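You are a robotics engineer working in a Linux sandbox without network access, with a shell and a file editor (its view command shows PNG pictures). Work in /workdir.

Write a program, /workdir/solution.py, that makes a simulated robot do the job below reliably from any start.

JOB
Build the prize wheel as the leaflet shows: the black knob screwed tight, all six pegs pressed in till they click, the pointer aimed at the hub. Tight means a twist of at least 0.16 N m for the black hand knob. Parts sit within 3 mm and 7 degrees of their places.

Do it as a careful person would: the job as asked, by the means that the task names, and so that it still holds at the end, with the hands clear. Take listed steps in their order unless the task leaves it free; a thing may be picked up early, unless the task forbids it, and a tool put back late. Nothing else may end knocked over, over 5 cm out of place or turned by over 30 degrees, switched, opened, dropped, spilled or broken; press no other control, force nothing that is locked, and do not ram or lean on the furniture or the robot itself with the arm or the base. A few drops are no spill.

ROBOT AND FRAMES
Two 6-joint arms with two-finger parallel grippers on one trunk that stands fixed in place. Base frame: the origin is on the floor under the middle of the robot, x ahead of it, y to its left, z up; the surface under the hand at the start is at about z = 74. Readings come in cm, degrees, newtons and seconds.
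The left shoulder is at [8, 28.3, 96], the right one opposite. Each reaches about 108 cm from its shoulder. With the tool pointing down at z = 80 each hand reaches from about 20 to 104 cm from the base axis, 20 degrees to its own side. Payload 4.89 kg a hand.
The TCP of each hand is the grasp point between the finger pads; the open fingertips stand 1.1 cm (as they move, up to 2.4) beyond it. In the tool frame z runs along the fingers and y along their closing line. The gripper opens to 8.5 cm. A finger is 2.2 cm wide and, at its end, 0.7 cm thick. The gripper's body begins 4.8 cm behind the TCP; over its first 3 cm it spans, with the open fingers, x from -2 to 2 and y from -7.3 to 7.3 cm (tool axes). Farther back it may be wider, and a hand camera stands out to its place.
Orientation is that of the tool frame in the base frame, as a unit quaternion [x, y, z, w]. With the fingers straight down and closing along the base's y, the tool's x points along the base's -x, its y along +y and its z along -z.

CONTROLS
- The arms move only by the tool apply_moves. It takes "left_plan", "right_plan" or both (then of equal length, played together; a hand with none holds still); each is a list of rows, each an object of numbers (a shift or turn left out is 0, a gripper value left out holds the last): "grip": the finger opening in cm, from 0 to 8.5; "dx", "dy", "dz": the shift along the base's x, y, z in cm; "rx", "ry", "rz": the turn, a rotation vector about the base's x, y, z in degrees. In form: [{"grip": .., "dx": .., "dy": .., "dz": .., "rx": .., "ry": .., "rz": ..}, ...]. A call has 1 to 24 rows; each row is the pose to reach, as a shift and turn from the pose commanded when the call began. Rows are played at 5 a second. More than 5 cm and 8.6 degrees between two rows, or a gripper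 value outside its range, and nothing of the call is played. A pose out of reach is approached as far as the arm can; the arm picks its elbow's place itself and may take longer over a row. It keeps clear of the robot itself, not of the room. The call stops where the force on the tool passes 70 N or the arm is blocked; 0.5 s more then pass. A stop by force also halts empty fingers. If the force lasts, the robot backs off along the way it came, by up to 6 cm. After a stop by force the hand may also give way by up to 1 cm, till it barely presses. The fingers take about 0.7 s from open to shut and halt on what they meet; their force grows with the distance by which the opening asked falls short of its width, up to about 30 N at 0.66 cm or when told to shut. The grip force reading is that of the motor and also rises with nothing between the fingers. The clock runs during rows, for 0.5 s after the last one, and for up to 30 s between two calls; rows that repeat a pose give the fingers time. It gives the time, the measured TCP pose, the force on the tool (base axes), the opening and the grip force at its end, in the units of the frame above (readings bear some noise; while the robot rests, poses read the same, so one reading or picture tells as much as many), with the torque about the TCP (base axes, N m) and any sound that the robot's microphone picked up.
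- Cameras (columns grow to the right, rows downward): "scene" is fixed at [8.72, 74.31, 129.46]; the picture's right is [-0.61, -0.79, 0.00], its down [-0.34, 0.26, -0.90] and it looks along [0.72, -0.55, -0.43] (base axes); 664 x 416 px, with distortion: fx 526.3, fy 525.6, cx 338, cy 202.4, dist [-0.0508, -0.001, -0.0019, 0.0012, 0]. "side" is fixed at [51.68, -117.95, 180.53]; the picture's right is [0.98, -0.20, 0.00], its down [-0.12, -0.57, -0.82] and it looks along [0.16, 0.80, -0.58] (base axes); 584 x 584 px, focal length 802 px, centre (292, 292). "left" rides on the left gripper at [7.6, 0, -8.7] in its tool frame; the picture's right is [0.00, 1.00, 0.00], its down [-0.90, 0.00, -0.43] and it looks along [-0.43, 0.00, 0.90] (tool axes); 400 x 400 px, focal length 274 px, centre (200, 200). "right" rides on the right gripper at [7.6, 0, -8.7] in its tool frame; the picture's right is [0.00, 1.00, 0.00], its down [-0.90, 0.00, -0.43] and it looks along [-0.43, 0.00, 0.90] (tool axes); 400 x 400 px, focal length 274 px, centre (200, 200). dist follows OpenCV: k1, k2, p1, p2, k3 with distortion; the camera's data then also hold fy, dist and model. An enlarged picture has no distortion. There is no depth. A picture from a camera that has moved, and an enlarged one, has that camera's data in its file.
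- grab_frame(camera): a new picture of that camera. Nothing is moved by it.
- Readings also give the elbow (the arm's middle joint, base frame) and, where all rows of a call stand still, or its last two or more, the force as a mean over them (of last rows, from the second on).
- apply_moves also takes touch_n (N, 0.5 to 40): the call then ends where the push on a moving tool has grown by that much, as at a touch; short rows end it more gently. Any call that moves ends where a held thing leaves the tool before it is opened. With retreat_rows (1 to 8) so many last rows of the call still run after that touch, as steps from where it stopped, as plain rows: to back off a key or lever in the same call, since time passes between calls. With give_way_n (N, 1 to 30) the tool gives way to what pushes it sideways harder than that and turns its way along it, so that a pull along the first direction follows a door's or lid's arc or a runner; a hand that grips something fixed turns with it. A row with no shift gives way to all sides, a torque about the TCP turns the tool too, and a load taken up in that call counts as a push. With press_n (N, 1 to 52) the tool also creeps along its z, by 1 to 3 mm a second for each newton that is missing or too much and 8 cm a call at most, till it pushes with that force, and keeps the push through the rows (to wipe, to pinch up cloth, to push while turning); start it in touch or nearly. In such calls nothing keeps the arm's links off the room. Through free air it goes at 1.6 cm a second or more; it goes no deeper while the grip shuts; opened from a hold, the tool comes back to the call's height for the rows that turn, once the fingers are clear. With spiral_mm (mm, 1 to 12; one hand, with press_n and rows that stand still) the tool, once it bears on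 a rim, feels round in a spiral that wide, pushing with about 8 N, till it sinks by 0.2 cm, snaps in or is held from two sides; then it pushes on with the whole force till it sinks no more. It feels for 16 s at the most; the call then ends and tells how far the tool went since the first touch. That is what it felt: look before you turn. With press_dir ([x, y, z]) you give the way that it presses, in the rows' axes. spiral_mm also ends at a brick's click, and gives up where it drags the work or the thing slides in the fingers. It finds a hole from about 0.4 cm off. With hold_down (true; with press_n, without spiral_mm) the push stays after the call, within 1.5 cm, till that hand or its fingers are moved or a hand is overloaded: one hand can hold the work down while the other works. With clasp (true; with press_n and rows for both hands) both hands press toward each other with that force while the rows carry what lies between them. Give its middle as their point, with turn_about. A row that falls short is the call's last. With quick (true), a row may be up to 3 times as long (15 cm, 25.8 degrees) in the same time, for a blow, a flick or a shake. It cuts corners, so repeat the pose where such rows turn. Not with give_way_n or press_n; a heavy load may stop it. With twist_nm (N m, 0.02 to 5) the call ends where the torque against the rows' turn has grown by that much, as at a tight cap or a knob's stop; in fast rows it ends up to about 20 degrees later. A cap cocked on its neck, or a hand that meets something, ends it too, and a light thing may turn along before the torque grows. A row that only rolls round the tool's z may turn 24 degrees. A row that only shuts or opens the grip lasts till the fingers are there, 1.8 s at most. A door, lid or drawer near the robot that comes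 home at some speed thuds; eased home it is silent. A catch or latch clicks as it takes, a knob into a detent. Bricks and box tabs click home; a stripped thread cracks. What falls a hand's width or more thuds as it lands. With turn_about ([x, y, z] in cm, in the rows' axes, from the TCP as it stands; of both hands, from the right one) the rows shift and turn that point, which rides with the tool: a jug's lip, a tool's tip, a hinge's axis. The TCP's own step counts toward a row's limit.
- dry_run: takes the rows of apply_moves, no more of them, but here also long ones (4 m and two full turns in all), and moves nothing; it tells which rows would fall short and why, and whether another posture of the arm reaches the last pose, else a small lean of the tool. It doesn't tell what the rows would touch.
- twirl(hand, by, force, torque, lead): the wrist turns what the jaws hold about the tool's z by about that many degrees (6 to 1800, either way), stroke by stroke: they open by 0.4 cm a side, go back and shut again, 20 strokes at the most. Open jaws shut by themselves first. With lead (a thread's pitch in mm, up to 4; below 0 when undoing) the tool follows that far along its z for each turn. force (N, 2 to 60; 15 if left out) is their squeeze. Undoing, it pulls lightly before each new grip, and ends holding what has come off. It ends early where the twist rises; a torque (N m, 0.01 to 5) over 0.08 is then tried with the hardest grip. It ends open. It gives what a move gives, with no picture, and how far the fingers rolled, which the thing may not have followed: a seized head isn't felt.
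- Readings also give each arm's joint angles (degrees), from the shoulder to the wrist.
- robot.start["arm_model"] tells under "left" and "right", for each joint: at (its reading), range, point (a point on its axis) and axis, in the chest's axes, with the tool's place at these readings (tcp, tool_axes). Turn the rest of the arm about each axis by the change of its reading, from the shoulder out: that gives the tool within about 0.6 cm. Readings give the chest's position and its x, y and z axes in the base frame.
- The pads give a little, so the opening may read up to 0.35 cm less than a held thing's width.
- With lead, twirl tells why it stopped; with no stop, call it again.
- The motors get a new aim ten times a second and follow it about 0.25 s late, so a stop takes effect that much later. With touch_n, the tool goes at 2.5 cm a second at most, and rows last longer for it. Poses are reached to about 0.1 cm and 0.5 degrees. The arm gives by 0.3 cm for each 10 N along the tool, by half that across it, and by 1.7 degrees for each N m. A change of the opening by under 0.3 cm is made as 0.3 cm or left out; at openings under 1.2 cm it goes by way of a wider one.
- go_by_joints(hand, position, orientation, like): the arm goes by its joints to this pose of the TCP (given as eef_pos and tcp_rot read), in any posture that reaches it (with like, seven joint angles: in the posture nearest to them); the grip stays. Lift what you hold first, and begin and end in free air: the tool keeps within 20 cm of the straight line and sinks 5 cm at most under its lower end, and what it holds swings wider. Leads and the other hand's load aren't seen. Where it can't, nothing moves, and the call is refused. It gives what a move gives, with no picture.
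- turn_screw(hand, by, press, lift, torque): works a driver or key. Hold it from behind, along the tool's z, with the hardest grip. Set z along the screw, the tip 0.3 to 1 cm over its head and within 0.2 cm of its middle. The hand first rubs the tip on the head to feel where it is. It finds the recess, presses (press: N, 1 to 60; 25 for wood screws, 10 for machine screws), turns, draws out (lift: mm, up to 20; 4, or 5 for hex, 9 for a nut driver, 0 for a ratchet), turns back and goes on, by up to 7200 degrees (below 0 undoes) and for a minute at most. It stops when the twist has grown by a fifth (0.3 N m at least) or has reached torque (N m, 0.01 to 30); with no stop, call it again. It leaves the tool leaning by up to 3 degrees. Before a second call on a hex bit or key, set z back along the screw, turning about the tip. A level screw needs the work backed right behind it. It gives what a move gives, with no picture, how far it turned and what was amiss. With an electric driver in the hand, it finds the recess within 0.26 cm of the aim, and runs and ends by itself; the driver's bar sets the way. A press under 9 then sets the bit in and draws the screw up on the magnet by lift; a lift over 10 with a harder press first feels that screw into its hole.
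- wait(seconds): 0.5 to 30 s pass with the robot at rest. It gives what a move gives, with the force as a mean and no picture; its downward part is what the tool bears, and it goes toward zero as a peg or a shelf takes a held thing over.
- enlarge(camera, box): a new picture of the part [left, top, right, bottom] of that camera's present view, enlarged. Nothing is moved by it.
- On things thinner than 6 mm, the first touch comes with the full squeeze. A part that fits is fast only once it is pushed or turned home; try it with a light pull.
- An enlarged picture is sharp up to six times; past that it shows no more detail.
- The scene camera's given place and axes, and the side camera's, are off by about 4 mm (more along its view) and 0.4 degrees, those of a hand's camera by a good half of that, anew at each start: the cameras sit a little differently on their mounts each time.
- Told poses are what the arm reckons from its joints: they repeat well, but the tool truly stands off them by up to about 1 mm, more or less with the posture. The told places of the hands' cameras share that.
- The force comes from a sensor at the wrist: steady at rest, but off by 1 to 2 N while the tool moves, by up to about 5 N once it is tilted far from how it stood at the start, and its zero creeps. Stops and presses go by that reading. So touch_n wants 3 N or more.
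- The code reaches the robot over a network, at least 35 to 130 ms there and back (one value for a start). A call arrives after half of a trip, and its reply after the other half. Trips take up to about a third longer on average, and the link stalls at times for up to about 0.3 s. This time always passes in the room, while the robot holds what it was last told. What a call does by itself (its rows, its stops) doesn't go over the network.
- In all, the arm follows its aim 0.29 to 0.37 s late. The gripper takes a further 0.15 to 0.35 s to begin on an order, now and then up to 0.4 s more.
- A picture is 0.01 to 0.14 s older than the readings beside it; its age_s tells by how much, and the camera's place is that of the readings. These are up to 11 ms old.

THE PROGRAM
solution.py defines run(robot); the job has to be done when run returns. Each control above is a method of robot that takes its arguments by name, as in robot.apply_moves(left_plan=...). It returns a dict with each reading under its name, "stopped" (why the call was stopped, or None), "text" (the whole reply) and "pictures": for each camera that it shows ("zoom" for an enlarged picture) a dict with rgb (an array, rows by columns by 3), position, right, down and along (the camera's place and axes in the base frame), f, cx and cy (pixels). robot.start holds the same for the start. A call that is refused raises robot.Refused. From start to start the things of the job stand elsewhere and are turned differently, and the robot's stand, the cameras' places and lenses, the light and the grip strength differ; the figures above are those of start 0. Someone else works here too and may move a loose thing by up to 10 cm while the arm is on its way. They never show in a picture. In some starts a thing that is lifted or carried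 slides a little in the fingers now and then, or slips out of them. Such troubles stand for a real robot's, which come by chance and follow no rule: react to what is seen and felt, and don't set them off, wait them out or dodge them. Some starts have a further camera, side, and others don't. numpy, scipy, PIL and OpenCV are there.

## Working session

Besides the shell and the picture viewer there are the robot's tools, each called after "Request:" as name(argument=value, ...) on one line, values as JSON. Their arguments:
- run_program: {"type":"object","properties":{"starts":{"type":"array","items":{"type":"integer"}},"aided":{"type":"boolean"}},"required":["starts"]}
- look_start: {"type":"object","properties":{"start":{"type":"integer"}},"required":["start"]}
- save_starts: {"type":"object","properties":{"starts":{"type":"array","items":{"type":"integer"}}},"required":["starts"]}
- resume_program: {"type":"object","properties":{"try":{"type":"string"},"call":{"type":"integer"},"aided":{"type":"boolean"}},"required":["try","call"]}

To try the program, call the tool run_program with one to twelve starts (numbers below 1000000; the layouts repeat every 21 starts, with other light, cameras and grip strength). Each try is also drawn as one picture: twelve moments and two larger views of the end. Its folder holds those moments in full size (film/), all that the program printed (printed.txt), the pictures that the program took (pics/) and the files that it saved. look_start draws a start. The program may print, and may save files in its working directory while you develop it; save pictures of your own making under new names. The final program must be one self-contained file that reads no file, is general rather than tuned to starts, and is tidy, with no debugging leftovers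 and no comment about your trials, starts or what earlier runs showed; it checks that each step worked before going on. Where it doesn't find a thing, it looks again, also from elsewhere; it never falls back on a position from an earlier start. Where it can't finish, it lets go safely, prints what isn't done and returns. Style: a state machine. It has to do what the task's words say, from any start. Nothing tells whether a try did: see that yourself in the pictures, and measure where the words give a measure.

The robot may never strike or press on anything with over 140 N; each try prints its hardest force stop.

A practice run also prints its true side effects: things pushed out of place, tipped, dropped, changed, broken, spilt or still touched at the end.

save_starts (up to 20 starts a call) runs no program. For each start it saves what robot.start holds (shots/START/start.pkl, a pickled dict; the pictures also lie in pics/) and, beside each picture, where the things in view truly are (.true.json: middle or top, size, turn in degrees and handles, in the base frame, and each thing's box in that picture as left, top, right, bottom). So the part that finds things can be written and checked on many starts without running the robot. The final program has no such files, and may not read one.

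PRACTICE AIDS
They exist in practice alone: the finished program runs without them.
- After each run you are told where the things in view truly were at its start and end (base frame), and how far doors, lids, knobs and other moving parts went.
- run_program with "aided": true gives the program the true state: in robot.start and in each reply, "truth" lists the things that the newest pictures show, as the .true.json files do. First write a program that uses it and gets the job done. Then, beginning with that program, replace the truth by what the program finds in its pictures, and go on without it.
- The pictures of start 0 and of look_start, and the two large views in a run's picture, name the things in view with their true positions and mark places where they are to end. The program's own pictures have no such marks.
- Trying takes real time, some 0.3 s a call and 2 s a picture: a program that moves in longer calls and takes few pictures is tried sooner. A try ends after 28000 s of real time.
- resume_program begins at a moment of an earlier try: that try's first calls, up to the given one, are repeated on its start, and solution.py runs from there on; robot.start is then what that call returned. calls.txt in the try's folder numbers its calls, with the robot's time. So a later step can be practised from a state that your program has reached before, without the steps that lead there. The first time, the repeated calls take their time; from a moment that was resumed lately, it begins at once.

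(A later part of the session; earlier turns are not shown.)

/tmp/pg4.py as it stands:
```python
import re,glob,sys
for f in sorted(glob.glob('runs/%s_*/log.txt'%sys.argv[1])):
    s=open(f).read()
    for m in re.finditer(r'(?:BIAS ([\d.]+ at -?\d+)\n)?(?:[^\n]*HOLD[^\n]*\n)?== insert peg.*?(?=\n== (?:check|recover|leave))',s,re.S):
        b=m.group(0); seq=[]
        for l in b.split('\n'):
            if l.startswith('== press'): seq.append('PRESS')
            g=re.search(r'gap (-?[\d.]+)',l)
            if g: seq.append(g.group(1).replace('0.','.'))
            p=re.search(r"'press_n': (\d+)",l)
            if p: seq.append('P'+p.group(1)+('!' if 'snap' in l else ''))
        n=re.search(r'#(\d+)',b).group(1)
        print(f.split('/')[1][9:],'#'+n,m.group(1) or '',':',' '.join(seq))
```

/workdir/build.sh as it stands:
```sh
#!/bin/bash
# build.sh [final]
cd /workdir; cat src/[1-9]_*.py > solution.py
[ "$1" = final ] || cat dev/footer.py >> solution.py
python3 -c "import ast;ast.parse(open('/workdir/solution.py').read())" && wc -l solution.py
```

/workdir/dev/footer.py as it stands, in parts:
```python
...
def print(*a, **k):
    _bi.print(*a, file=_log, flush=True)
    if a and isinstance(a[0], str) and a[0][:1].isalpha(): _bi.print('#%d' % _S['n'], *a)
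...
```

Request:
run_program(starts=[168,169,170,171,172,173,174,175,176])

```text
start 168: the program ran to its end; ended at 892 s after 430 calls; force stops 0; side effects: none; picture: runs/073_start168/film.png
truly, at the start (base frame, cm): walnut wheel base middle [86.4, 18.4, 77.6], turned -108.0 degrees; white bearing disc middle [66.5, 35.2, 74.4], turned 145.0 degrees; rainbow wheel middle [85.4, 54.4, 75.4], turned 4.0 degrees; thick brass washer middle [88.5, -11.5, 76.3], turned -90.0 degrees; square pointer post middle [88.5, -1.3, 77.3], turned -90.0 degrees; red pointer middle [88.1, -6.5, 76.6], turned 0.0 degrees; white wheel peg middle [71.2, -3.4, 76.2], turned -90.0 degrees; white wheel peg middle [75.8, -3.4, 76.2], turned -90.0 degrees; white wheel peg middle [71.2, -8.0, 76.2], turned -90.0 degrees; white wheel peg middle [75.8, -8.0, 76.2], turned -90.0 degrees; white wheel peg middle [71.2, -12.6, 76.2], turned -90.0 degrees; white wheel peg middle [75.8, -12.6, 76.2], turned -90.0 degrees; black hand knob middle [68.5, 12.1, 75.3], turned -141.0 degrees; gold ball finial middle [68.5, 67.0, 75.1], turned -90.0 degrees
truly, at the end (base frame, cm): walnut wheel base middle [86.4, 18.4, 77.6], turned -109.0 degrees; white bearing disc middle [87.1, 20.1, 76.4], turned 141.0 degrees; rainbow wheel middle [87.1, 20.2, 78.2], turned -106.0 degrees; thick brass washer middle [87.1, 20.2, 79.8], turned -31.0 degrees; square pointer post middle [83.5, 9.5, 77.2], turned -19.0 degrees; red pointer middle [83.6, 9.9, 79.1], turned -108.0 degrees; white wheel peg middle [92.2, 14.9, 78.4], turned -62.0 degrees; white wheel peg middle [85.0, 13.1, 78.4], turned -77.0 degrees; white wheel peg middle [79.9, 18.4, 78.4], turned -63.0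 degrees; white wheel peg middle [89.1, 27.3, 78.4], turned 100.0 degrees; white wheel peg middle [81.9, 25.5, 78.4], turned -61.0 degrees; white wheel peg middle [94.2, 22.0, 78.4], turned -46.0 degrees; black hand knob middle [87.0, 20.2, 81.5], turned -100.0 degrees; gold ball finial middle [68.5, 67.0, 75.1], turned -90.0 degrees; gold ball finial middle [68.5, 72.5, 75.1], turned -90.0 degrees
aim: the peg slipped out of the fingers
aim: the peg slipped out of the fingers
the prize wheel is built: the knob bore 0.27 N m, 6 pegs were heard to click

start 169: the program ran to its end; ended at 827 s after 403 calls; force stops 0; side effects: none; picture: runs/073_start169/film.png
truly, at the start (base frame, cm): walnut wheel base middle [82.0, 11.5, 77.6], turned -93.0 degrees; white bearing disc middle [68.7, 34.3, 74.4], turned 69.0 degrees; rainbow wheel middle [90.7, 37.7, 75.4], turned -95.0 degrees; thick brass washer middle [88.5, -16.5, 76.3], turned -90.0 degrees; square pointer post middle [88.5, -6.3, 77.3], turned -90.0 degrees; red pointer middle [88.9, -12.0, 76.6], turned 3.0 degrees; white wheel peg middle [71.2, -8.4, 76.2], turned -90.0 degrees; white wheel peg middle [75.8, -8.4, 76.2], turned -90.0 degrees; white wheel peg middle [71.2, -13.0, 76.2], turned -90.0 degrees; white wheel peg middle [75.8, -13.0, 76.2], turned -90.0 degrees; white wheel peg middle [71.2, -17.6, 76.2], turned -90.0 degrees; white wheel peg middle [75.8, -17.6, 76.2], turned -90.0 degrees; black hand knob middle [60.9, 3.1, 75.3], turned -146.0 degrees
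truly, at the end (base frame, cm): walnut wheel base middle [82.0, 11.5, 77.6], turned -93.0 degrees; white bearing disc middle [82.1, 13.4, 76.4], turned 50.0 degrees; rainbow wheel middle [82.1, 13.4, 78.2], turned -95.0 degrees; thick brass washer middle [82.1, 13.4, 79.8], turned -139.0 degrees; square pointer post middle [81.5, 2.2, 77.2], turned -3.0 degrees; red pointer middle [81.5, 2.6, 79.1], turned -93.0 degrees; white wheel peg middle [88.8, 16.5, 78.4], turned -50.0 degrees; white wheel peg middle [88.2, 9.1, 78.5], turned -65.0 degrees; white wheel peg middle [82.7, 20.7, 78.4], turned -64.0 degrees; white wheel peg middle [76.1, 17.6, 78.4], turned -48.0 degrees; white wheel peg middle [81.5, 6.0, 78.4], turned -80.0 degrees; white wheel peg middle [75.4, 10.2, 78.4], turned -94.0 degrees; black hand knob middle [82.1, 13.4, 81.5], turned -143.0 degrees; gold ball finial middle [68.5, 62.0, 75.1], turned -90.0 degrees; gold ball finial middle [68.5, 67.5, 75.1], turned -90.0 degrees; candy chalkboard middle [68.5, 76.3, 78.4], turned -90.0 degrees
the prize wheel is built: the knob bore 0.26 N m, 6 pegs were heard to click

start 170: the program ran to its end; ended at 847 s after 392 calls; force stops 0; side effects: none; picture: runs/073_start170/film.png
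truly, at the start (base frame, cm): walnut wheel base middle [86.5, 15.8, 77.6], turned -176.0 degrees; white bearing disc middle [73.4, 36.7, 74.4], turned 16.0 degrees; rainbow wheel middle [88.1, 45.7, 75.4], turned 171.0 degrees; thick brass washer middle [88.5, -11.5, 76.3], turned -90.0 degrees; square pointer post middle [88.5, -1.3, 77.3], turned -90.0 degrees; red pointer middle [88.5, -5.6, 76.6], turned -4.0 degrees; white wheel peg middle [71.2, -3.4, 76.2], turned -90.0 degrees; white wheel peg middle [75.8, -3.4, 76.2], turned -90.0 degrees; white wheel peg middle [71.2, -8.0, 76.2], turned -90.0 degrees; white wheel peg middle [75.8, -8.0, 76.2], turned -90.0 degrees; white wheel peg middle [71.2, -12.6, 76.2], turned -90.0 degrees; white wheel peg middle [75.8, -12.6, 76.2], turned -90.0 degrees; black hand knob middle [68.3, 15.3, 75.3], turned -150.0 degrees
truly, at the end (base frame, cm): walnut wheel base middle [86.5, 15.8, 77.6], turned -176.0 degrees; white bearing disc middle [88.4, 16.0, 76.4], turned -41.0 degrees; rainbow wheel middle [88.4, 15.9, 78.2], turned -176.0 degrees; thick brass washer middle [88.4, 15.9, 79.8], turned -56.0 degrees; square pointer post middle [77.2, 15.1, 77.2], turned -85.0 degrees; red pointer middle [77.6, 15.1, 79.1], turned -175.0 degrees; white wheel peg middle [95.8, 16.5, 78.4], turned -71.0 degrees; white wheel peg middle [91.6, 22.6, 78.4], turned -55.0 degrees; white wheel peg middle [84.2, 22.0, 78.4], turned -70.0 degrees; white wheel peg middle [81.0, 15.4, 78.4], turned -72.0 degrees; white wheel peg middle [92.6, 9.8, 78.4], turned -71.0 degrees; white wheel peg middle [85.2, 9.3, 78.4], turned -71.0 degrees; black hand knob middle [88.4, 15.9, 81.5], turned -108.0 degrees; gold ball finial middle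 [68.5, 67.0, 75.1], turned -90.0 degrees; gold ball finial middle [68.5, 72.5, 75.1], turned -90.0 degrees
pick: the disc is not where it was
the prize wheel is built: the knob bore 0.25 N m, 6 pegs were heard to click

start 171: the program ran to its end; ended at 891 s after 414 calls; force stops 0; side effects: none; picture: runs/073_start171/film.png
truly, at the start (base frame, cm): walnut wheel base middle [87.0, 4.1, 77.6], turned -92.0 degrees; white bearing disc middle [67.1, 12.7, 74.4], turned 119.0 degrees; rainbow wheel middle [77.4, 30.9, 75.4], turned 11.0 degrees; thick brass washer middle [88.5, -25.9, 76.3], turned -89.0 degrees; square pointer post middle [88.5, -16.3, 77.3], turned -90.0 degrees; red pointer middle [88.1, -21.5, 76.6], turned 0.0 degrees; white wheel peg middle [71.2, -18.4, 76.2], turned -90.0 degrees; white wheel peg middle [75.8, -18.4, 76.2], turned -90.0 degrees; white wheel peg middle [71.2, -23.0, 76.2], turned -90.0 degrees; white wheel peg middle [75.8, -23.0, 76.2], turned -90.0 degrees; white wheel peg middle [71.2, -27.6, 76.2], turned -90.0 degrees; white wheel peg middle [75.8, -27.6, 76.2], turned -90.0 degrees; black hand knob middle [68.9, 2.1, 75.3], turned 132.0 degrees
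truly, at the end (base frame, cm): walnut wheel base middle [86.9, 4.2, 77.6], turned -92.0 degrees; white bearing disc middle [87.0, 6.0, 76.4], turned 116.0 degrees; rainbow wheel middle [87.0, 6.0, 78.2], turned -94.0 degrees; thick brass washer middle [87.0, 6.0, 79.8], turned -4.0 degrees; square pointer post middle [86.6, -5.1, 77.2], turned -2.0 degrees; red pointer middle [86.6, -4.7, 79.1], turned -91.0 degrees; white wheel peg middle [93.6, 9.3, 78.4], turned -80.0 degrees; white wheel peg middle [87.5, 13.4, 78.4], turned -63.0 degrees; white wheel peg middle [93.2, 1.9, 78.4], turned -64.0 degrees; white wheel peg middle [80.4, 2.8, 78.4], turned -109.0 degrees; white wheel peg middle [86.5, -1.3, 78.4], turned -79.0 degrees; white wheel peg middle [80.9, 10.1, 78.4], turned -63.0 degrees; black hand knob middle [87.0, 6.1, 81.5], turned 154.0 degrees; gold ball finial middle [68.5, 52.0, 75.1], turned -90.0 degrees; gold ball finial middle [68.5, 57.5, 75.1], turned -90.0 degrees; orange candy cup middle [77.5, 55.0, 75.7], turned -90.0 degrees
the prize wheel is built: the knob bore 0.25 N m, 6 pegs were heard to click

start 172: the program ran to its end; ended at 843 s after 403 calls; force stops 0; side effects: none; picture: runs/073_start172/film.png
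truly, at the start (base frame, cm): walnut wheel base middle [82.7, 9.7, 77.6], turned -100.0 degrees; white bearing disc middle [60.6, 33.4, 74.4], turned 18.0 degrees; rainbow wheel middle [77.6, 39.0, 75.4], turned -11.0 degrees; thick brass washer middle [83.5, -21.5, 76.3], turned -90.0 degrees; square pointer post middle [83.5, -11.3, 77.3], turned -90.0 degrees; red pointer middle [83.1, -16.5, 76.6], turned 0.0 degrees; white wheel peg middle [66.2, -13.4, 76.2], turned -90.0 degrees; white wheel peg middle [70.8, -13.4, 76.2], turned -90.0 degrees; white wheel peg middle [66.2, -18.0, 76.2], turned -90.0 degrees; white wheel peg middle [70.8, -18.0, 76.2], turned -90.0 degrees; white wheel peg middle [66.2, -22.6, 76.2], turned -90.0 degrees; white wheel peg middle [70.8, -22.6, 76.2], turned -90.0 degrees; black hand knob middle [64.2, 1.5, 75.3], turned -34.0 degrees
truly, at the end (base frame, cm): walnut wheel base middle [82.7, 9.9, 77.6], turned -103.0 degrees; white bearing disc middle [83.1, 11.7, 76.4], turned 6.0 degrees; rainbow wheel middle [83.1, 11.7, 78.2], turned -103.0 degrees; thick brass washer middle [83.1, 11.7, 79.8], turned -13.0 degrees; square pointer post middle [80.6, 0.8, 77.2], turned -12.0 degrees; red pointer middle [80.7, 1.2, 79.1], turned -103.0 degrees; white wheel peg middle [90.2, 14.0, 78.4], turned -58.0 degrees; white wheel peg middle [88.6, 6.7, 78.4], turned -58.0 degrees; white wheel peg middle [77.7, 16.7, 78.4], turned -72.0 degrees; white wheel peg middle [84.7, 19.0, 78.4], turned -72.0 degrees; white wheel peg middle [76.1, 9.5, 78.4], turned -58.0 degrees; white wheel peg middle [81.5, 4.5, 78.4], turned -73.0 degrees; black hand knob middle [83.1, 11.7, 81.5], turned -34.0 degrees; gold ball finial middle [63.5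, 57.0, 75.1], turned -90.0 degrees; gold ball finial middle [63.5, 62.5, 75.1], turned -90.0 degrees; candy chalkboard middle [63.5, 71.3, 78.4], turned -90.0 degrees
the prize wheel is built: the knob bore 0.25 N m, 6 pegs were heard to click

start 173: the program ran to its end; ended at 828 s after 393 calls; force stops 0; side effects: none; picture: runs/073_start173/film.png
truly, at the start (base frame, cm): walnut wheel base middle [86.5, 4.4, 77.6], turned -98.0 degrees; white bearing disc middle [66.7, 32.5, 74.4], turned -134.0 degrees; rainbow wheel middle [87.5, 37.0, 75.4], turned -136.0 degrees; thick brass washer middle [88.5, -21.5, 76.3], turned -90.0 degrees; square pointer post middle [88.5, -11.3, 77.3], turned -90.0 degrees; red pointer middle [88.1, -16.5, 76.6], turned 0.0 degrees; white wheel peg middle [71.2, -13.4, 76.2], turned -90.0 degrees; white wheel peg middle [75.8, -13.4, 76.2], turned -90.0 degrees; white wheel peg middle [71.2, -18.0, 76.2], turned -90.0 degrees; white wheel peg middle [75.8, -18.0, 76.2], turned -90.0 degrees; white wheel peg middle [71.2, -22.6, 76.2], turned -90.0 degrees; white wheel peg middle [75.8, -22.6, 76.2], turned -90.0 degrees; black hand knob middle [68.3, 4.4, 75.3], turned 140.0 degrees
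truly, at the end (base frame, cm): walnut wheel base middle [86.4, 4.4, 77.6], turned -98.0 degrees; white bearing disc middle [86.8, 6.3, 76.4], turned -142.0 degrees; rainbow wheel middle [86.8, 6.3, 78.2], turned -97.0 degrees; thick brass washer middle [86.8, 6.3, 79.8], turned -128.0 degrees; square pointer post middle [85.1, -4.8, 77.2], turned -8.0 degrees; red pointer middle [85.1, -4.5, 79.1], turned -98.0 degrees; white wheel peg middle [92.7, 1.8, 78.4], turned -83.0 degrees; white wheel peg middle [87.7, 13.7, 78.4], turned -71.0 degrees; white wheel peg middle [93.6, 9.2, 78.4], turned -83.0 degrees; white wheel peg middle [80.9, 10.8, 78.4], turned -85.0 degrees; white wheel peg middle [79.9, 3.5, 78.4], turned -70.0 degrees; white wheel peg middle [85.8, -1.0, 78.4], turned -72.0 degrees; black hand knob middle [86.7, 6.3, 81.5], turned 150.0 degrees; gold ball finial middle [68.5, 57.0, 75.1], turned -90.0 degrees; gold ball finial middle [68.5, 62.5, 75.1], turned -90.0 degrees; candy chalkboard middle [68.5, 71.3, 78.4], turned -90.0 degrees
the prize wheel is built: the knob bore 0.29 N m, 6 pegs were heard to click

start 174: the program ran to its end; ended at 849 s after 406 calls; force stops 0; side effects: none; picture: runs/073_start174/film.png
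truly, at the start (base frame, cm): walnut wheel base middle [80.9, 7.5, 77.6], turned -70.0 degrees; white bearing disc middle [63.1, 7.8, 74.4], turned -5.0 degrees; rainbow wheel middle [75.9, 35.2, 75.4], turned -99.0 degrees; thick brass washer middle [83.7, -26.6, 76.3], turned 88.0 degrees; square pointer post middle [83.5, -16.3, 77.3], turned -90.0 degrees; red pointer middle [83.1, -21.5, 76.6], turned 0.0 degrees; white wheel peg middle [66.2, -18.4, 76.2], turned -90.0 degrees; white wheel peg middle [70.8, -18.4, 76.2], turned -90.0 degrees; white wheel peg middle [66.2, -23.0, 76.2], turned -90.0 degrees; white wheel peg middle [70.8, -23.0, 76.2], turned -90.0 degrees; white wheel peg middle [66.2, -27.6, 76.2], turned -90.0 degrees; white wheel peg middle [70.8, -27.6, 76.2], turned -90.0 degrees; black hand knob middle [64.6, -11.5, 75.3], turned 131.0 degrees
truly, at the end (base frame, cm): walnut wheel base middle [80.9, 7.5, 77.6], turned -70.0 degrees; white bearing disc middle [80.2, 9.3, 76.4], turned -1.0 degrees; rainbow wheel middle [80.3, 9.3, 78.2], turned -72.0 degrees; thick brass washer middle [80.3, 9.3, 79.8], turned 168.0 degrees; square pointer post middle [84.0, -1.2, 77.2], turned -160.0 degrees; red pointer middle [83.9, -0.9, 79.1], turned -71.0 degrees; white wheel peg middle [85.2, 14.8, 78.4], turned -72.0 degrees; white wheel peg middle [78.0, 16.3, 78.4], turned -71.0 degrees; white wheel peg middle [87.5, 7.8, 78.4], turned -57.0 degrees; white wheel peg middle [73.0, 10.8, 78.4], turned -56.0 degrees; white wheel peg middle [75.3, 3.8, 78.4], turned -72.0 degrees; white wheel peg middle [82.5, 2.3, 78.4], turned -73.0 degrees; black hand knob middle [80.2, 9.3, 81.5], turned 177.0 degrees; gold ball finial middle [63.5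, 52.0, 75.1], turned -90.0 degrees; gold ball finial middle [63.5, 57.5, 75.1], turned -90.0 degrees; candy chalkboard middle [63.5, 66.3, 78.4], turned -90.0 degrees
the prize wheel is built: the knob bore 0.28 N m, 6 pegs were heard to click

start 175: the program ran to its end; ended at 888 s after 440 calls; force stops 0; side effects: none; picture: runs/073_start175/film.png
truly, at the start (base frame, cm): walnut wheel base middle [80.5, -1.0, 77.6], turned -96.0 degrees; white bearing disc middle [74.6, 37.6, 74.4], turned -179.0 degrees; rainbow wheel middle [91.2, 30.7, 75.4], turned -140.0 degrees; thick brass washer middle [88.5, -26.5, 76.3], turned -90.0 degrees; square pointer post middle [88.5, -16.3, 77.3], turned -90.0 degrees; red pointer middle [88.1, -21.5, 76.6], turned 0.0 degrees; white wheel peg middle [71.2, -18.4, 76.2], turned -90.0 degrees; white wheel peg middle [75.8, -18.4, 76.2], turned -90.0 degrees; white wheel peg middle [71.2, -23.0, 76.2], turned -90.0 degrees; white wheel peg middle [75.8, -23.0, 76.2], turned -90.0 degrees; white wheel peg middle [71.2, -27.6, 76.2], turned -90.0 degrees; white wheel peg middle [75.8, -27.6, 76.2], turned -90.0 degrees; black hand knob middle [65.0, -5.4, 75.3], turned -46.0 degrees
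truly, at the end (base frame, cm): walnut wheel base middle [80.5, -1.1, 77.6], turned -98.0 degrees; white bearing disc middle [80.8, 0.8, 76.4], turned 143.0 degrees; rainbow wheel middle [80.8, 0.8, 78.2], turned -97.0 degrees; thick brass washer middle [80.8, 0.8, 79.8], turned -7.0 degrees; square pointer post middle [79.2, -10.3, 77.2], turned -8.0 degrees; red pointer middle [79.3, -10.0, 79.1], turned -97.0 degrees; white wheel peg middle [87.6, 3.7, 78.4], turned -81.0 degrees; white wheel peg middle [74.9, 5.2, 78.4], turned -81.0 degrees; white wheel peg middle [81.7, 8.2, 78.4], turned -51.0 degrees; white wheel peg middle [74.0, -2.1, 78.4], turned -68.0 degrees; white wheel peg middle [86.7, -3.6, 78.4], turned -83.0 degrees; white wheel peg middle [79.9, -6.5, 78.4], turned -83.0 degrees; black hand knob middle [80.8, 0.8, 81.5], turned -31.0 degrees; gold ball finial middle [68.5, 52.0, 75.1], turned -90.0 degrees; gold ball finial middle [68.5, 57.5, 75.1], turned -90.0 degrees; candy chalkboard middle [68.5, 66.3, 78.4], turned -90.0 degrees
feel: the peg does not go in
the prize wheel is built: the knob bore 0.26 N m, 6 pegs were heard to click

start 176: the program ran to its end; ended at 864 s after 404 calls; force stops 0; side effects: none; picture: runs/073_start176/film.png
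truly, at the start (base frame, cm): walnut wheel base middle [89.5, 21.3, 77.6], turned -80.0 degrees; white bearing disc middle [71.4, 18.0, 74.4], turned 125.0 degrees; rainbow wheel middle [84.5, 49.1, 75.4], turned 56.0 degrees; thick brass washer middle [93.1, -14.3, 76.3], turned 127.0 degrees; square pointer post middle [93.5, -1.3, 77.3], turned -90.0 degrees; red pointer middle [93.5, -5.6, 76.6], turned -3.0 degrees; white wheel peg middle [76.2, -3.4, 76.2], turned -90.0 degrees; white wheel peg middle [80.8, -3.4, 76.2], turned -90.0 degrees; white wheel peg middle [76.2, -8.0, 76.2], turned -90.0 degrees; white wheel peg middle [80.8, -8.0, 76.2], turned -90.0 degrees; white wheel peg middle [76.2, -12.6, 76.2], turned -90.0 degrees; white wheel peg middle [80.8, -12.6, 76.2], turned -90.0 degrees; black hand knob middle [84.2, 2.4, 75.3], turned 13.0 degrees
truly, at the end (base frame, cm): walnut wheel base middle [89.5, 21.3, 77.6], turned -80.0 degrees; white bearing disc middle [89.2, 23.2, 76.4], turned 135.0 degrees; rainbow wheel middle [89.2, 23.2, 78.2], turned -80.0 degrees; thick brass washer middle [89.2, 23.2, 79.8], turned 153.0 degrees; square pointer post middle [91.1, 12.1, 77.2], turned -170.0 degrees; red pointer middle [91.0, 12.5, 79.1], turned -80.0 degrees; white wheel peg middle [96.2, 20.7, 78.4], turned -67.0 degrees; white wheel peg middle [90.5, 15.9, 78.4], turned -81.0 degrees; white wheel peg middle [83.5, 18.4, 78.4], turned -66.0 degrees; white wheel peg middle [87.9, 30.4, 78.4], turned -49.0 degrees; white wheel peg middle [94.8, 27.9, 78.4], turned -80.0 degrees; white wheel peg middle [82.2, 25.7, 78.4], turned -67.0 degrees; black hand knob middle [89.2, 23.2, 81.5], turned -18.0 degrees; gold ball finial middle [73.5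, 67.0, 75.1], turned -90.0 degrees
the prize wheel is built: the knob bore 0.27 N m, 6 pegs were heard to click
```

```bash
cd /workdir; cmp solution.py dev/final_072.py && echo same; ls runs | tail -5; cat > /tmp/m.py <<'E'
import glob,os,sys
from PIL import Image, ImageDraw
dirs=[d for r in sys.argv[1:] for d in sorted(glob.glob(f'runs/{r}_start*'))]
W=340; C=min(len(dirs),4 if len(dirs)<=12 else 6); R=-(-len(dirs)//C)
im=Image.new('RGB',(W*C,W*R))
for i,d in enumerate(dirs):
    fs=sorted(glob.glob(d+'/pics/*_left.png')+glob.glob(d+'/pics/*_right.png'),key=lambda p:int(os.path.basename(p).split('_')[0]))
    p=Image.open(fs[-1]).convert('RGB').resize((W,W))
    ImageDraw.Draw(p).text((5,5),f'{d[9:]} {os.path.basename(fs[-1])}',fill=(255,0,255))
    im.paste(p,((i%C)*W,(i//C)*W))
im.save('dev/a.png')
E
python3 /tmp/m.py 072 073
```

```text
same
073_start172
073_start173
073_start174
073_start175
073_start176
```

View /workdir/dev/a.png

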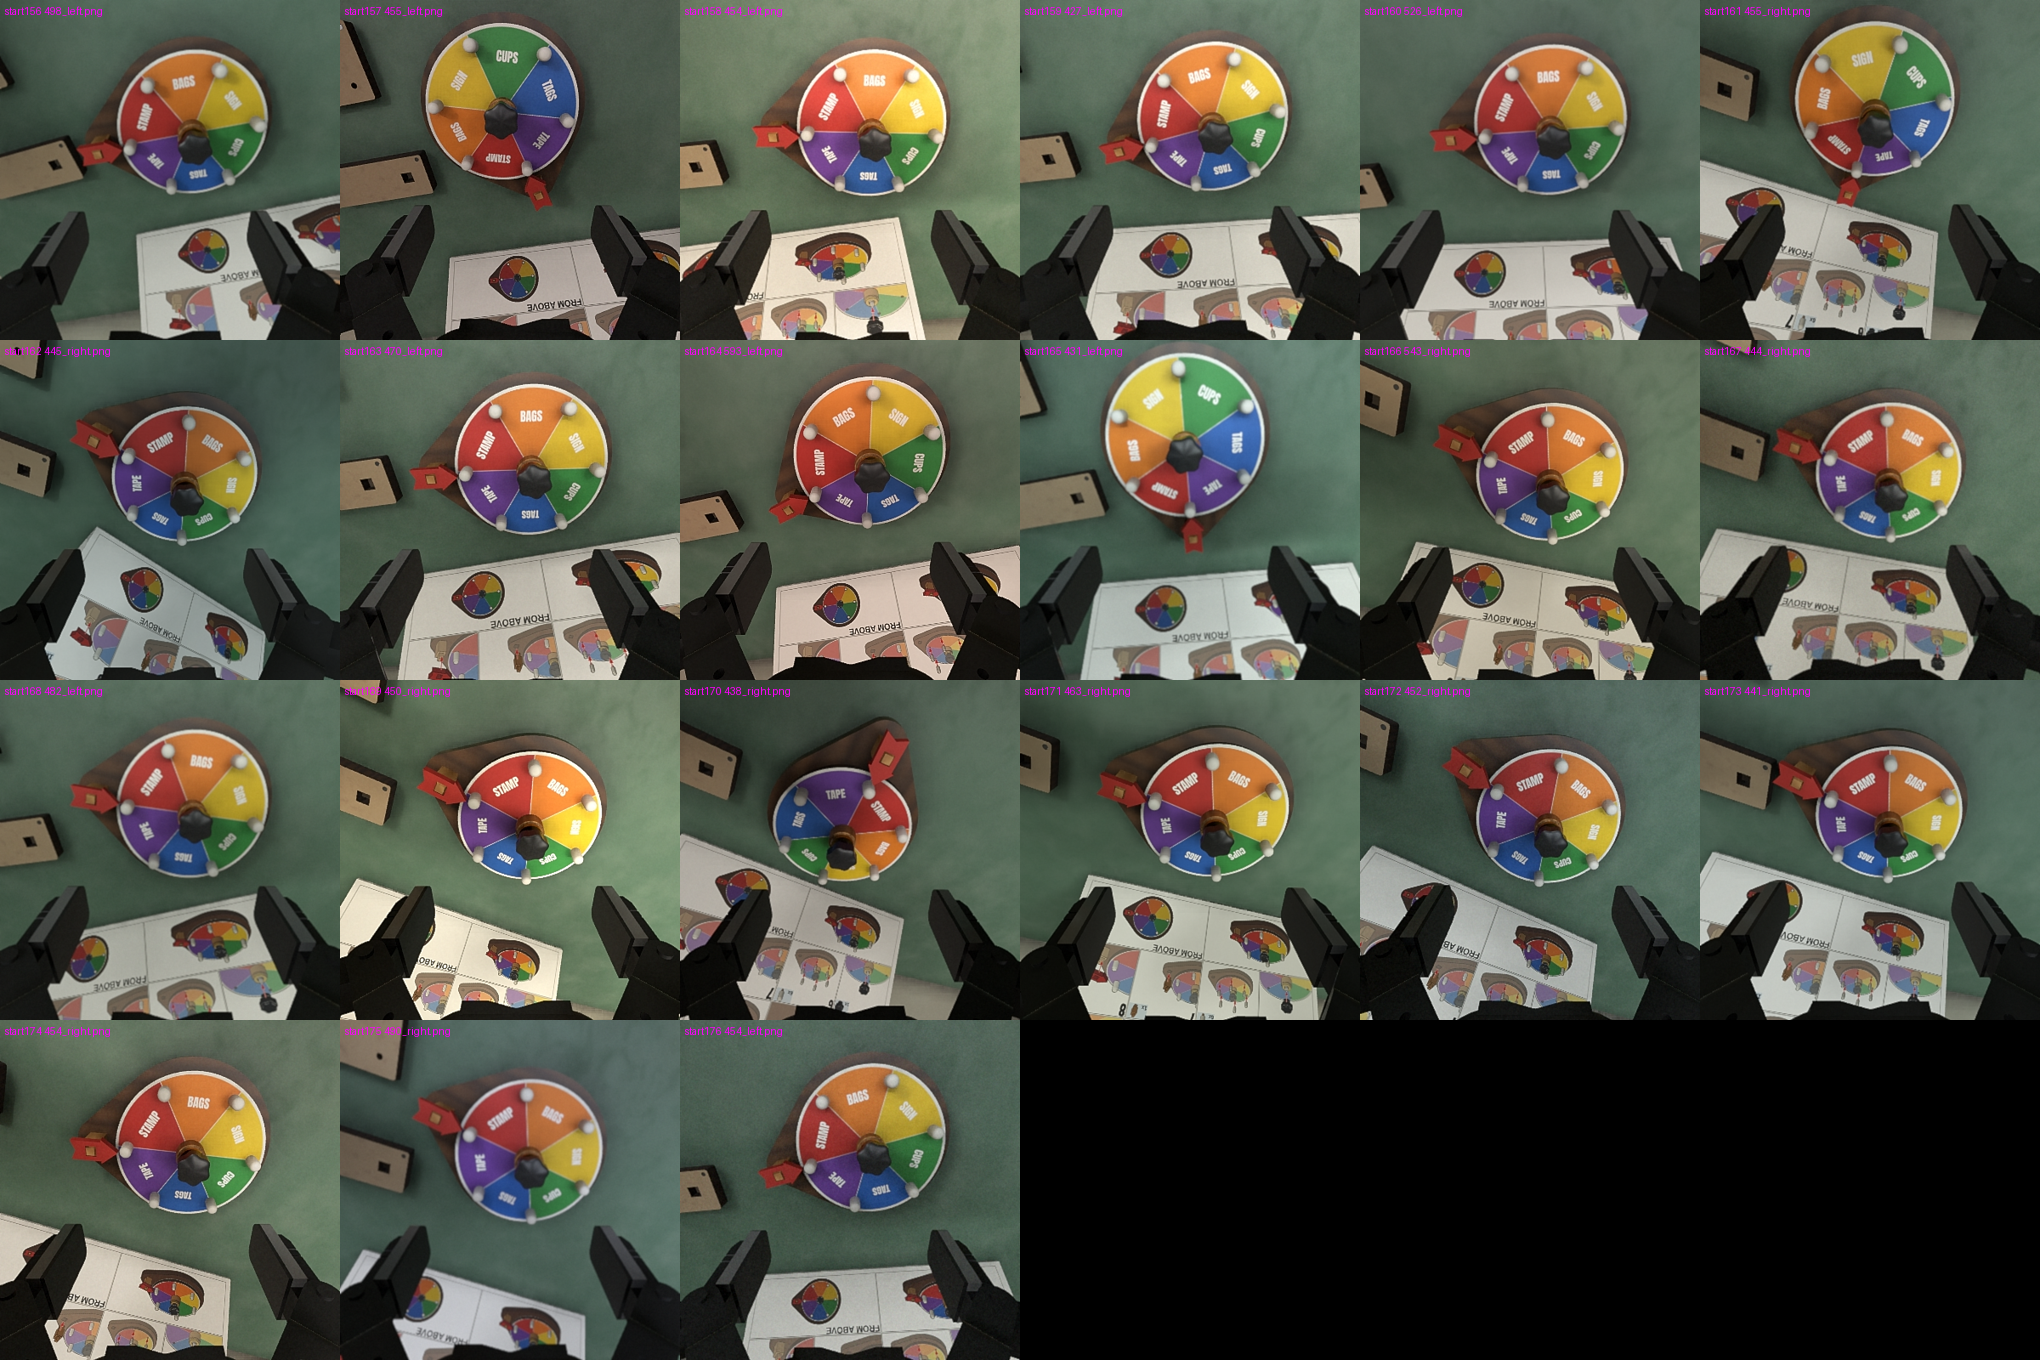

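```bash
cd /workdir; python3 /tmp/pg4.py 071 | cut -c1-220 | head -60; ./build.sh
```

```text
143 #225 0.31 at -22 : .71 .73 .71 .71 .70 .70 .70 .70 .72 .71 .71 .70 .70 .69 .70 .69 .70 .68 .70 .46 P12! P12
143 #284 0.21 at 7 : .68 .48 P12! P12
143 #308 0.17 at 90 : .69 .71 .70 .69 .70 .49 P12! P12
143 #341 0.22 at 282 : .70 .70 .69 .67 .68 .66 .67 .67 .65 .68 .67 .65 .68 .69 .70 .67 .69 .69 .68 .68
143 #387  : .45 .47 .43 .67 .65 .66 .67 .64 .65 .65 .42 P12! P12
143 #432 0.23 at 194 : .72 .71 .73 .71 .71 .72 .71 .72 .73 .70 .69 .71 .71 .51 P12! P12
143 #482 0.18 at 20 : .69 .71 .71 .69 .71 .69 .45 P12! P12
145 #243 0.29 at 43 : .62 .64 .63 .62 .63 .61 .60 .65 .60 .58 .61 .59 .59 .59 .59 .59 .60 .60 .60 .60
145 #289  : .37 .61 .60 .59 .60 .58 .59 .41 P12! P12
145 #325 0.26 at 200 : .68 .67 .65 .64 .65 .65 .65 .66 .64 .66 .64 .65 .64 .63 .63 .64 .67 .65 .69 .65
145 #371  : .38 .38 .39 .59 .61 .36 P12 .03 P15! P12
145 #406 0.30 at 238 : .73 .71 .72 .72 .72 .71 .73 .69 .72 .71 .72 .71 .51 P12! P12
145 #455 0.33 at 285 : .69 .70 .71 .71 .45 P12! P12
145 #487 0.22 at 209 : .69 .66 .68 .42 P12! P12
145 #518 0.26 at 264 : .73 .73 .73 .72 .72 .72 .73 .70 .69 .71 .71 .71 .70 .70 .73 .69 .72 .71 .70 .69
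145 #564  : .40 .68 .46 P12! P12
148 #249 0.30 at 239 : .72 .71 .72 .70 .72 .70 .71 .73 .71 .72 .71 .71 .47 P12! P12
148 #295 0.25 at -17 : .68 .47 P12! P12
148 #319 0.22 at 47 : .46 P12! P12
148 #344 0.33 at 194 : .70 .69 .69 .70 .67 .70 .67 .72 .70 .70 .67 .67 .68 .71 .43 P12! P12
148 #394 0.23 at 81 : .81 .80 .83 .82 .82 .60 P12 .21 P15! P12
148 #430 0.28 at 191 : .71 .71 .72 .71 .71 .72 .74 .48 P12! P12
149 #220 0.31 at 265 : .74 .69 .71 .70 .73 .51 P12! P12
149 #252 0.21 at 1 : .69 .46 P12! P12
149 #276 0.28 at 93 : .73 .72 .69 .71 .71 .71 .70 .71 .70 .71 .71 .71 .70 .71 .71 .69 .70 .70 .72 .74
149 #322  : .49 .50 .47 .51 .70 .45 P12 .08 P15! P12
149 #354 0.27 at -28 : .70 .69 .71 .71 .49 P12! P12
149 #383 0.15 at 62 : .69 .67 .44 P12! P12
149 #409 0.22 at 241 : .70 .70 .72 .74 .70 .70 .48 P12! P12
150 #224 0.32 at 175 : .73 .72 .72 .71 .73 .71 .73 .72 .72 .71 .70 .73 .69 .72 .49 P12! P12
150 #274 0.31 at 161 : .71 .70 .70 .69 .70 .70 .69 .71 .71 .68 .67 .68 .68 .67 .58 .45 .69 .69 .69 .69
150 #320  : .44 .69 .67 .64 .45 P12 .10 P15! P12
150 #353 0.19 at 264 : .65 .67 .66 .67 .64 .67 .45 P12! P12
150 #390 0.17 at 249 : .72 .70 .49 P12! P12
150 #418 0.33 at 72 : .75 .74 .74 .73 .75 .73 .75 .73 .74 .72 .73 .75 .74 .75 .78 .75 .75 .70 .52 P12! P12
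150 #476 0.23 at 41 : .71 .71 .70 .72 .69 .72 .70 .48 P12! P12
153 #234 0.27 at 260 : .71 .71 .72 .70 .47 P12! P12
153 #265 0.31 at 117 : .69 .72 .71 .70 .71 .71 .71 .70 .73 .71 .74 .73 .72 .71 .72 .52 P12! P12
153 #320 0.29 at 262 : .72 .73 .72 .73 .73 .73 .47 P12 -.09 P15! P12
153 #357 0.16 at 198 : .43 P12! P12
153 #382 0.31 at 113 : .67 .67 .68 .68 .67 .46 P12! P12
153 #416 0.18 at 85 : .71 .69 .72 .70 .72 .71 .47 P12! P12
154 #222 0.24 at 189 : .73 .72 .73 .50 P12! P12
154 #315  : .45 .68 .65 .65 .65 .69 .66 .65 .39 P12 .23 P15 -.05 P20 -.45 PRESS P15! P15
154 #361 0.19 at 186 : .71 .70 .71 .48 P12! P12
154 #389 0.17 at 221 : .71 .74 .71 .47 P12! P12
154 #416 0.15 at 161 : .70 .71 .72 .72 .69 .71 .71 .70 .70 .70 .69 .73 .49 P12! P12
154 #466 0.32 at 15 : .77 .76 .75 .78 .76 .77 .78 .78 .77 .52 P12! P12
155 #247 0.22 at 0 : .68 .45 P12! P12
155 #271 0.33 at -10 : .69 .46 P12! P12
155 #294 0.21 at 181 : .72 .70 .69 .47 P12! P12
155 #322 0.30 at 5 : .69 .67 .68 .67 .65 .67 .65 .69 .44 P12! P12
155 #360 0.22 at 197 : .69 .74 .72 .49 P12! P12
155 #388 0.26 at 55 : .70 .69 .69 .70 .70 .70 .69 .70 .67 .67 .67 .66 .68 .68 .68 .68 .67 .66 .66 .66
155 #434  : .42 .42 .42 .62 .41 P12! P12
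1998 solution.py
```

Request:
run_program(starts=[156,160,175])

```text
start 156: the program ran to its end; ended at 796 s after 393 calls; force stops 0; side effects: none; picture: runs/074_start156/film.png
truly, at the start (base frame, cm): walnut wheel base middle [88.2, 5.8, 77.6], turned -95.0 degrees; white bearing disc middle [70.6, 33.2, 74.4], turned 50.0 degrees; rainbow wheel middle [88.8, 34.8, 75.4], turned -151.0 degrees; thick brass washer middle [88.5, -21.5, 76.3], turned -90.0 degrees; square pointer post middle [88.5, -11.3, 77.3], turned -90.0 degrees; red pointer middle [88.1, -16.5, 76.6], turned 0.0 degrees; white wheel peg middle [71.2, -13.4, 76.2], turned -90.0 degrees; white wheel peg middle [75.8, -13.4, 76.2], turned -90.0 degrees; white wheel peg middle [71.2, -18.0, 76.2], turned -90.0 degrees; white wheel peg middle [75.8, -18.0, 76.2], turned -90.0 degrees; white wheel peg middle [71.2, -22.6, 76.2], turned -90.0 degrees; white wheel peg middle [75.8, -22.6, 76.2], turned -90.0 degrees; black hand knob middle [68.6, 1.2, 75.3], turned 158.0 degrees; gold ball finial middle [68.5, 57.0, 75.1], turned -90.0 degrees
truly, at the end (base frame, cm): walnut wheel base middle [88.2, 5.8, 77.6], turned -96.0 degrees; white bearing disc middle [88.4, 7.7, 76.4], turned 29.0 degrees; rainbow wheel middle [88.4, 7.7, 78.2], turned -97.0 degrees; thick brass washer middle [88.4, 7.7, 79.8], turned -142.0 degrees; square pointer post middle [87.2, -3.4, 77.2], turned -6.0 degrees; red pointer middle [87.2, -3.1, 79.1], turned -96.0 degrees; white wheel peg middle [89.3, 15.1, 78.4], turned -67.0 degrees; white wheel peg middle [94.3, 3.3, 78.4], turned -82.0 degrees; white wheel peg middle [87.5, 0.4, 78.4], turned -53.0 degrees; white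 wheel peg middle [81.6, 4.8, 78.4], turned -82.0 degrees; white wheel peg middle [95.2, 10.6, 78.4], turned -68.0 degrees; white wheel peg middle [82.5, 12.2, 78.4], turned -52.0 degrees; black hand knob middle [88.4, 7.7, 81.5], turned 149.0 degrees; gold ball finial middle [68.5, 57.0, 75.1], turned -90.0 degrees; gold ball finial middle [68.5, 62.5, 75.1], turned -90.0 degrees; candy chalkboard middle [68.5, 71.3, 78.4], turned -90.0 degrees
#391 the prize wheel is built: the knob bore 0.28 N m, 6 pegs were heard to click

start 160: the program ran to its end; ended at 840 s after 414 calls; force stops 0; side effects: none; picture: runs/074_start160/film.png
truly, at the start (base frame, cm): walnut wheel base middle [87.5, 19.0, 77.6], turned -93.0 degrees; white bearing disc middle [69.1, 22.5, 74.4], turned -53.0 degrees; rainbow wheel middle [87.8, 47.2, 75.4], turned -100.0 degrees; thick brass washer middle [93.5, -16.5, 76.3], turned -90.0 degrees; square pointer post middle [93.5, -6.3, 77.3], turned -90.0 degrees; red pointer middle [93.5, -11.7, 76.6], turned -2.0 degrees; white wheel peg middle [76.2, -8.4, 76.2], turned -90.0 degrees; white wheel peg middle [80.8, -8.4, 76.2], turned -90.0 degrees; white wheel peg middle [76.2, -13.0, 76.2], turned -90.0 degrees; white wheel peg middle [80.8, -13.0, 76.2], turned -90.0 degrees; white wheel peg middle [76.2, -17.6, 76.2], turned -90.0 degrees; white wheel peg middle [80.8, -17.6, 76.2], turned -90.0 degrees; black hand knob middle [79.8, -1.2, 75.3], turned 136.0 degrees; gold ball finial middle [73.5, 62.0, 75.1], turned -90.0 degrees; orange candy cup middle [82.5, 65.0, 75.7], turned -90.0 degrees; gold ball finial middle [73.5, 67.5, 75.1], turned -90.0 degrees
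truly, at the end (base frame, cm): walnut wheel base middle [87.5, 18.9, 77.6], turned -94.0 degrees; white bearing disc middle [87.6, 20.8, 76.4], turned -57.0 degrees; rainbow wheel middle [87.6, 20.8, 78.2], turned -93.0 degrees; thick brass washer middle [87.6, 20.8, 79.8], turned -123.0 degrees; square pointer post middle [86.8, 9.6, 77.2], turned -4.0 degrees; red pointer middle [86.9, 9.9, 79.1], turned -94.0 degrees; white wheel peg middle [87.3, 13.4, 78.4], turned -64.0 degrees; white wheel peg middle [81.0, 17.4, 78.4], turned -64.0 degrees; white wheel peg middle [93.8, 16.8, 78.4], turned -48.0 degrees; white wheel peg middle [87.9, 28.2, 78.4], turned -48.0 degrees; white wheel peg middle [94.2, 24.2, 78.4], turned -62.0 degrees; white wheel peg middle [81.4, 24.8, 78.4], turned -62.0 degrees; black hand knob middle [87.6, 20.8, 81.5], turned 151.0 degrees; gold ball finial middle [73.5, 62.0, 75.1], turned -90.0 degrees; gold ball finial middle [73.5, 67.5, 75.1], turned -90.0 degrees
#412 the prize wheel is built: the knob bore 0.28 N m, 6 pegs were heard to click

start 175: the program ran to its end; ended at 810 s after 393 calls; force stops 0; side effects: none; picture: runs/074_start175/film.png
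truly, at the start (base frame, cm): walnut wheel base middle [80.5, -1.0, 77.6], turned -96.0 degrees; white bearing disc middle [74.6, 37.6, 74.4], turned -179.0 degrees; rainbow wheel middle [91.2, 30.7, 75.4], turned -140.0 degrees; thick brass washer middle [88.5, -26.5, 76.3], turned -90.0 degrees; square pointer post middle [88.5, -16.3, 77.3], turned -90.0 degrees; red pointer middle [88.1, -21.5, 76.6], turned 0.0 degrees; white wheel peg middle [71.2, -18.4, 76.2], turned -90.0 degrees; white wheel peg middle [75.8, -18.4, 76.2], turned -90.0 degrees; white wheel peg middle [71.2, -23.0, 76.2], turned -90.0 degrees; white wheel peg middle [75.8, -23.0, 76.2], turned -90.0 degrees; white wheel peg middle [71.2, -27.6, 76.2], turned -90.0 degrees; white wheel peg middle [75.8, -27.6, 76.2], turned -90.0 degrees; black hand knob middle [65.0, -5.4, 75.3], turned -46.0 degrees
truly, at the end (base frame, cm): walnut wheel base middle [80.4, -1.1, 77.6], turned -98.0 degrees; white bearing disc middle [80.7, 0.7, 76.4], turned 143.0 degrees; rainbow wheel middle [80.7, 0.8, 78.2], turned -99.0 degrees; thick brass washer middle [80.7, 0.8, 79.8], turned -9.0 degrees; square pointer post middle [79.1, -10.3, 77.2], turned -8.0 degrees; red pointer middle [79.2, -10.0, 79.1], turned -97.0 degrees; white wheel peg middle [81.9, 8.1, 78.4], turned -69.0 degrees; white wheel peg middle [87.6, 3.4, 78.4], turned -83.0 degrees; white wheel peg middle [75.0, 5.4, 78.4], turned -83.0 degrees; white wheel peg middle [79.6, -6.5, 78.4], turned -71.0 degrees; white wheel peg middle [86.5, -3.9, 78.4], turned -84.0 degrees; white wheel peg middle [73.8, -1.9, 78.4], turned -71.0 degrees; black hand knob middle [80.7, 0.8, 81.5], turned -38.0 degrees; gold ball finial middle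 [68.5, 52.0, 75.1], turned -90.0 degrees; gold ball finial middle [68.5, 57.5, 75.1], turned -90.0 degrees; candy chalkboard middle [68.5, 66.3, 78.4], turned -90.0 degrees
#391 the prize wheel is built: the knob bore 0.24 N m, 6 pegs were heard to click
```

```bash
cd /workdir; ./build.sh final; python3 /tmp/pg4.py 074 | cut -c1-220; diff <(sed -n '/def feel/,/def click/p' runs/071_start143/solution.py) <(sed -n '/def feel/,/def click/p' solution.py); grep -n "PEG_ON_RIM\b.*=" runs/071_start143/solution.py | head -2; grep -n "^PEG_PROBES" -A1 runs/071_start143/solution.py; cat dev/bias.py
python3 - <<'E'
import re
for r in ('072_start156','072_start160','073_start175'):
    L=[l.split() for l in open(f'/workdir/runs/{r}/calls.txt')]
    # runs of apply_moves
    run=[];out=[]
    for l in L:
        if l[3]=='apply_moves': run.append(l)
        else:
            if len(run)>=30: out.append((run[0][0],run[-1][0],len(run)))
            run=[]
    print(r,out)
E
```

```text
1899 solution.py
156 #227  : .43 P12! P12
156 #249  : .52 .75 .47 P12! P12
156 #275  : .49 P12! P12
156 #297  : .41 P12! P12
156 #320  : .50 P12! P12
156 #342  : .43 P12! P12
160 #221  : .49 P12! P12
160 #243  : .53 .73 .50 P12! P12
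160 #269  : .46 P12! P12
160 #291  : .71 .68 .47 P12! P12
160 #317  : .41 P12! P12
160 #339  : .47 P12! P12
175 #225  : .47 P12! P12
175 #249  : .49 P12! P12
175 #272  : .46 P12! P12
175 #297  : .48 P12! P12
175 #321  : .45 P12! P12
175 #342  : .40 P12! P12
2,5c2,5
<         """Seeks the peg's hole by light touches: in it the peg stops lower than it did on the rim just before."""
<         arm, rim = self.arm, -math.inf if self.setbacks else PEG_ON_RIM
<         for aside in PEG_PROBES:
<             tool = self.goal @ inv(arm.hold) @ frame(aside)
---
>         """Seeks the peg's hole by light touches: in the hole the peg stops lower than on the rim."""
>         arm, rim = self.arm, PEG_ON_RIM
>         for distance, angle in PEG_PROBES:
>             tool = self.goal @ inv(arm.hold) @ frame(distance * direction(angle))
10c10
<             rim = self.gap()
---
>             rim = max(rim, self.gap())
1348:PEG_ON_RIM, PEG_DROP = 0.65, 0.13       # the least gap to its seat of a peg on the rim, and how much less it is in the hole
1349:PEG_PROBES = [radius * direction(angle) for radius, angles in                           # offsets in the tool frame
1350-              ((0, (0,)), (0.18, (0,)), (0, (0,)), (0.18, (180, 60, 240, 120, 300)), (0.33, range(0, 360, 30)))

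_aim2 = Job.aim
_rng = np.random.default_rng()
def aim(self):
    r = _aim2(self)
    if self.step.kind is PEG and r is State.INSERT and not self.setbacks:
        a = _rng.choice([0, 180, 0, 180, 90, 270, 45, 225]) + _rng.normal() * 15; d = _rng.uniform(0.13, 0.33)
        print('      BIAS %.2f at %.0f' % (d, a))
        self.goal = frame(d * direction(yaw_of(self.arm.aim) + a)) @ self.goal
    return r
Job.aim = aim
072_start156 [('125', '213', 89), ('344', '386', 43)]
072_start160 [('131', '220', 90), ('257', '299', 43)]
073_start175 [('131', '220', 90), ('258', '300', 43)]
```

```bash
cd /workdir; sed -n 254,268p runs/072_start160/calls.txt; cat > solution.py <<'E'
def run(robot):
    s = robot.start
    for h in ('left', 'right'):
        print(h, s[h + '_eef_pos'], s[h + '_wrist_force'], s[h + '_opening'])
E
```

```text
254 551.6 s apply_moves
255 553.5 s apply_moves
256 553.5 s enlarge
257 554.8 s apply_moves
258 555.9 s apply_moves
259 557.8 s apply_moves
260 559.1 s apply_moves
261 560.9 s apply_moves
262 562.2 s apply_moves
263 564.1 s apply_moves
264 565.4 s apply_moves
265 567.3 s apply_moves
266 568.5 s apply_moves
267 570.4 s apply_moves
268 571.7 s apply_moves
```

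Request:
resume_program(try="072_start160", call=259)

```text
start 160: the program ran to its end; ended at 558 s after 0 calls; force stops 0; side effects: wheel peg is still touched; picture: runs/075_start160/film.png
truly, at the start (base frame, cm): walnut wheel base middle [87.5, 19.0, 77.6], turned -93.0 degrees; white bearing disc middle [69.1, 22.5, 74.4], turned -53.0 degrees; rainbow wheel middle [87.8, 47.2, 75.4], turned -100.0 degrees; thick brass washer middle [93.5, -16.5, 76.3], turned -90.0 degrees; square pointer post middle [93.5, -6.3, 77.3], turned -90.0 degrees; red pointer middle [93.5, -11.7, 76.6], turned -2.0 degrees; white wheel peg middle [76.2, -8.4, 76.2], turned -90.0 degrees; white wheel peg middle [80.8, -8.4, 76.2], turned -90.0 degrees; white wheel peg middle [76.2, -13.0, 76.2], turned -90.0 degrees; white wheel peg middle [80.8, -13.0, 76.2], turned -90.0 degrees; white wheel peg middle [76.2, -17.6, 76.2], turned -90.0 degrees; white wheel peg middle [80.8, -17.6, 76.2], turned -90.0 degrees; black hand knob middle [79.8, -1.2, 75.3], turned 136.0 degrees; gold ball finial middle [73.5, 62.0, 75.1], turned -90.0 degrees; orange candy cup middle [82.5, 65.0, 75.7], turned -90.0 degrees; gold ball finial middle [73.5, 67.5, 75.1], turned -90.0 degrees
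truly, at the end (base frame, cm): walnut wheel base middle [87.5, 18.9, 77.6], turned -93.0 degrees; white bearing disc middle [87.6, 20.8, 76.4], turned -56.0 degrees; rainbow wheel middle [87.6, 20.8, 78.3], turned -96.0 degrees; thick brass washer middle [87.6, 20.8, 79.9], turned -126.0 degrees; square pointer post middle [93.5, -6.3, 77.3], turned -90.0 degrees; red pointer middle [93.5, -11.7, 76.6], turned -2.0 degrees; white wheel peg middle [94.2, 24.1, 79.2], turned -63.0 degrees; white wheel peg middle [80.8, -8.4, 76.2], turned -90.0 degrees; white wheel peg middle [93.6, 16.5, 78.4], turned -51.0 degrees; white wheel peg middle [80.8, -13.0, 76.2], turned -90.0 degrees; white wheel peg middle [76.2, -17.6, 76.2], turned -90.0 degrees; white wheel peg middle [80.8, -17.6, 76.2], turned -90.0 degrees; black hand knob middle [87.6, 20.8, 81.5], turned 155.0 degrees; leaflet middle [117.1, 17.4, 87.3], turned -94.0 degrees; orange candy cup middle [82.5, 65.0, 75.7], turned -90.0 degrees; gold ball finial middle [73.5, 62.0, 75.1], turned -90.0 degrees
left [94.26, 24.1, 81.31] [0.4, 0.3, 1.8] 1.28
right [43.96, -46.03, 100.15] [-0.1, -0.1, -0.2] 8.51
```

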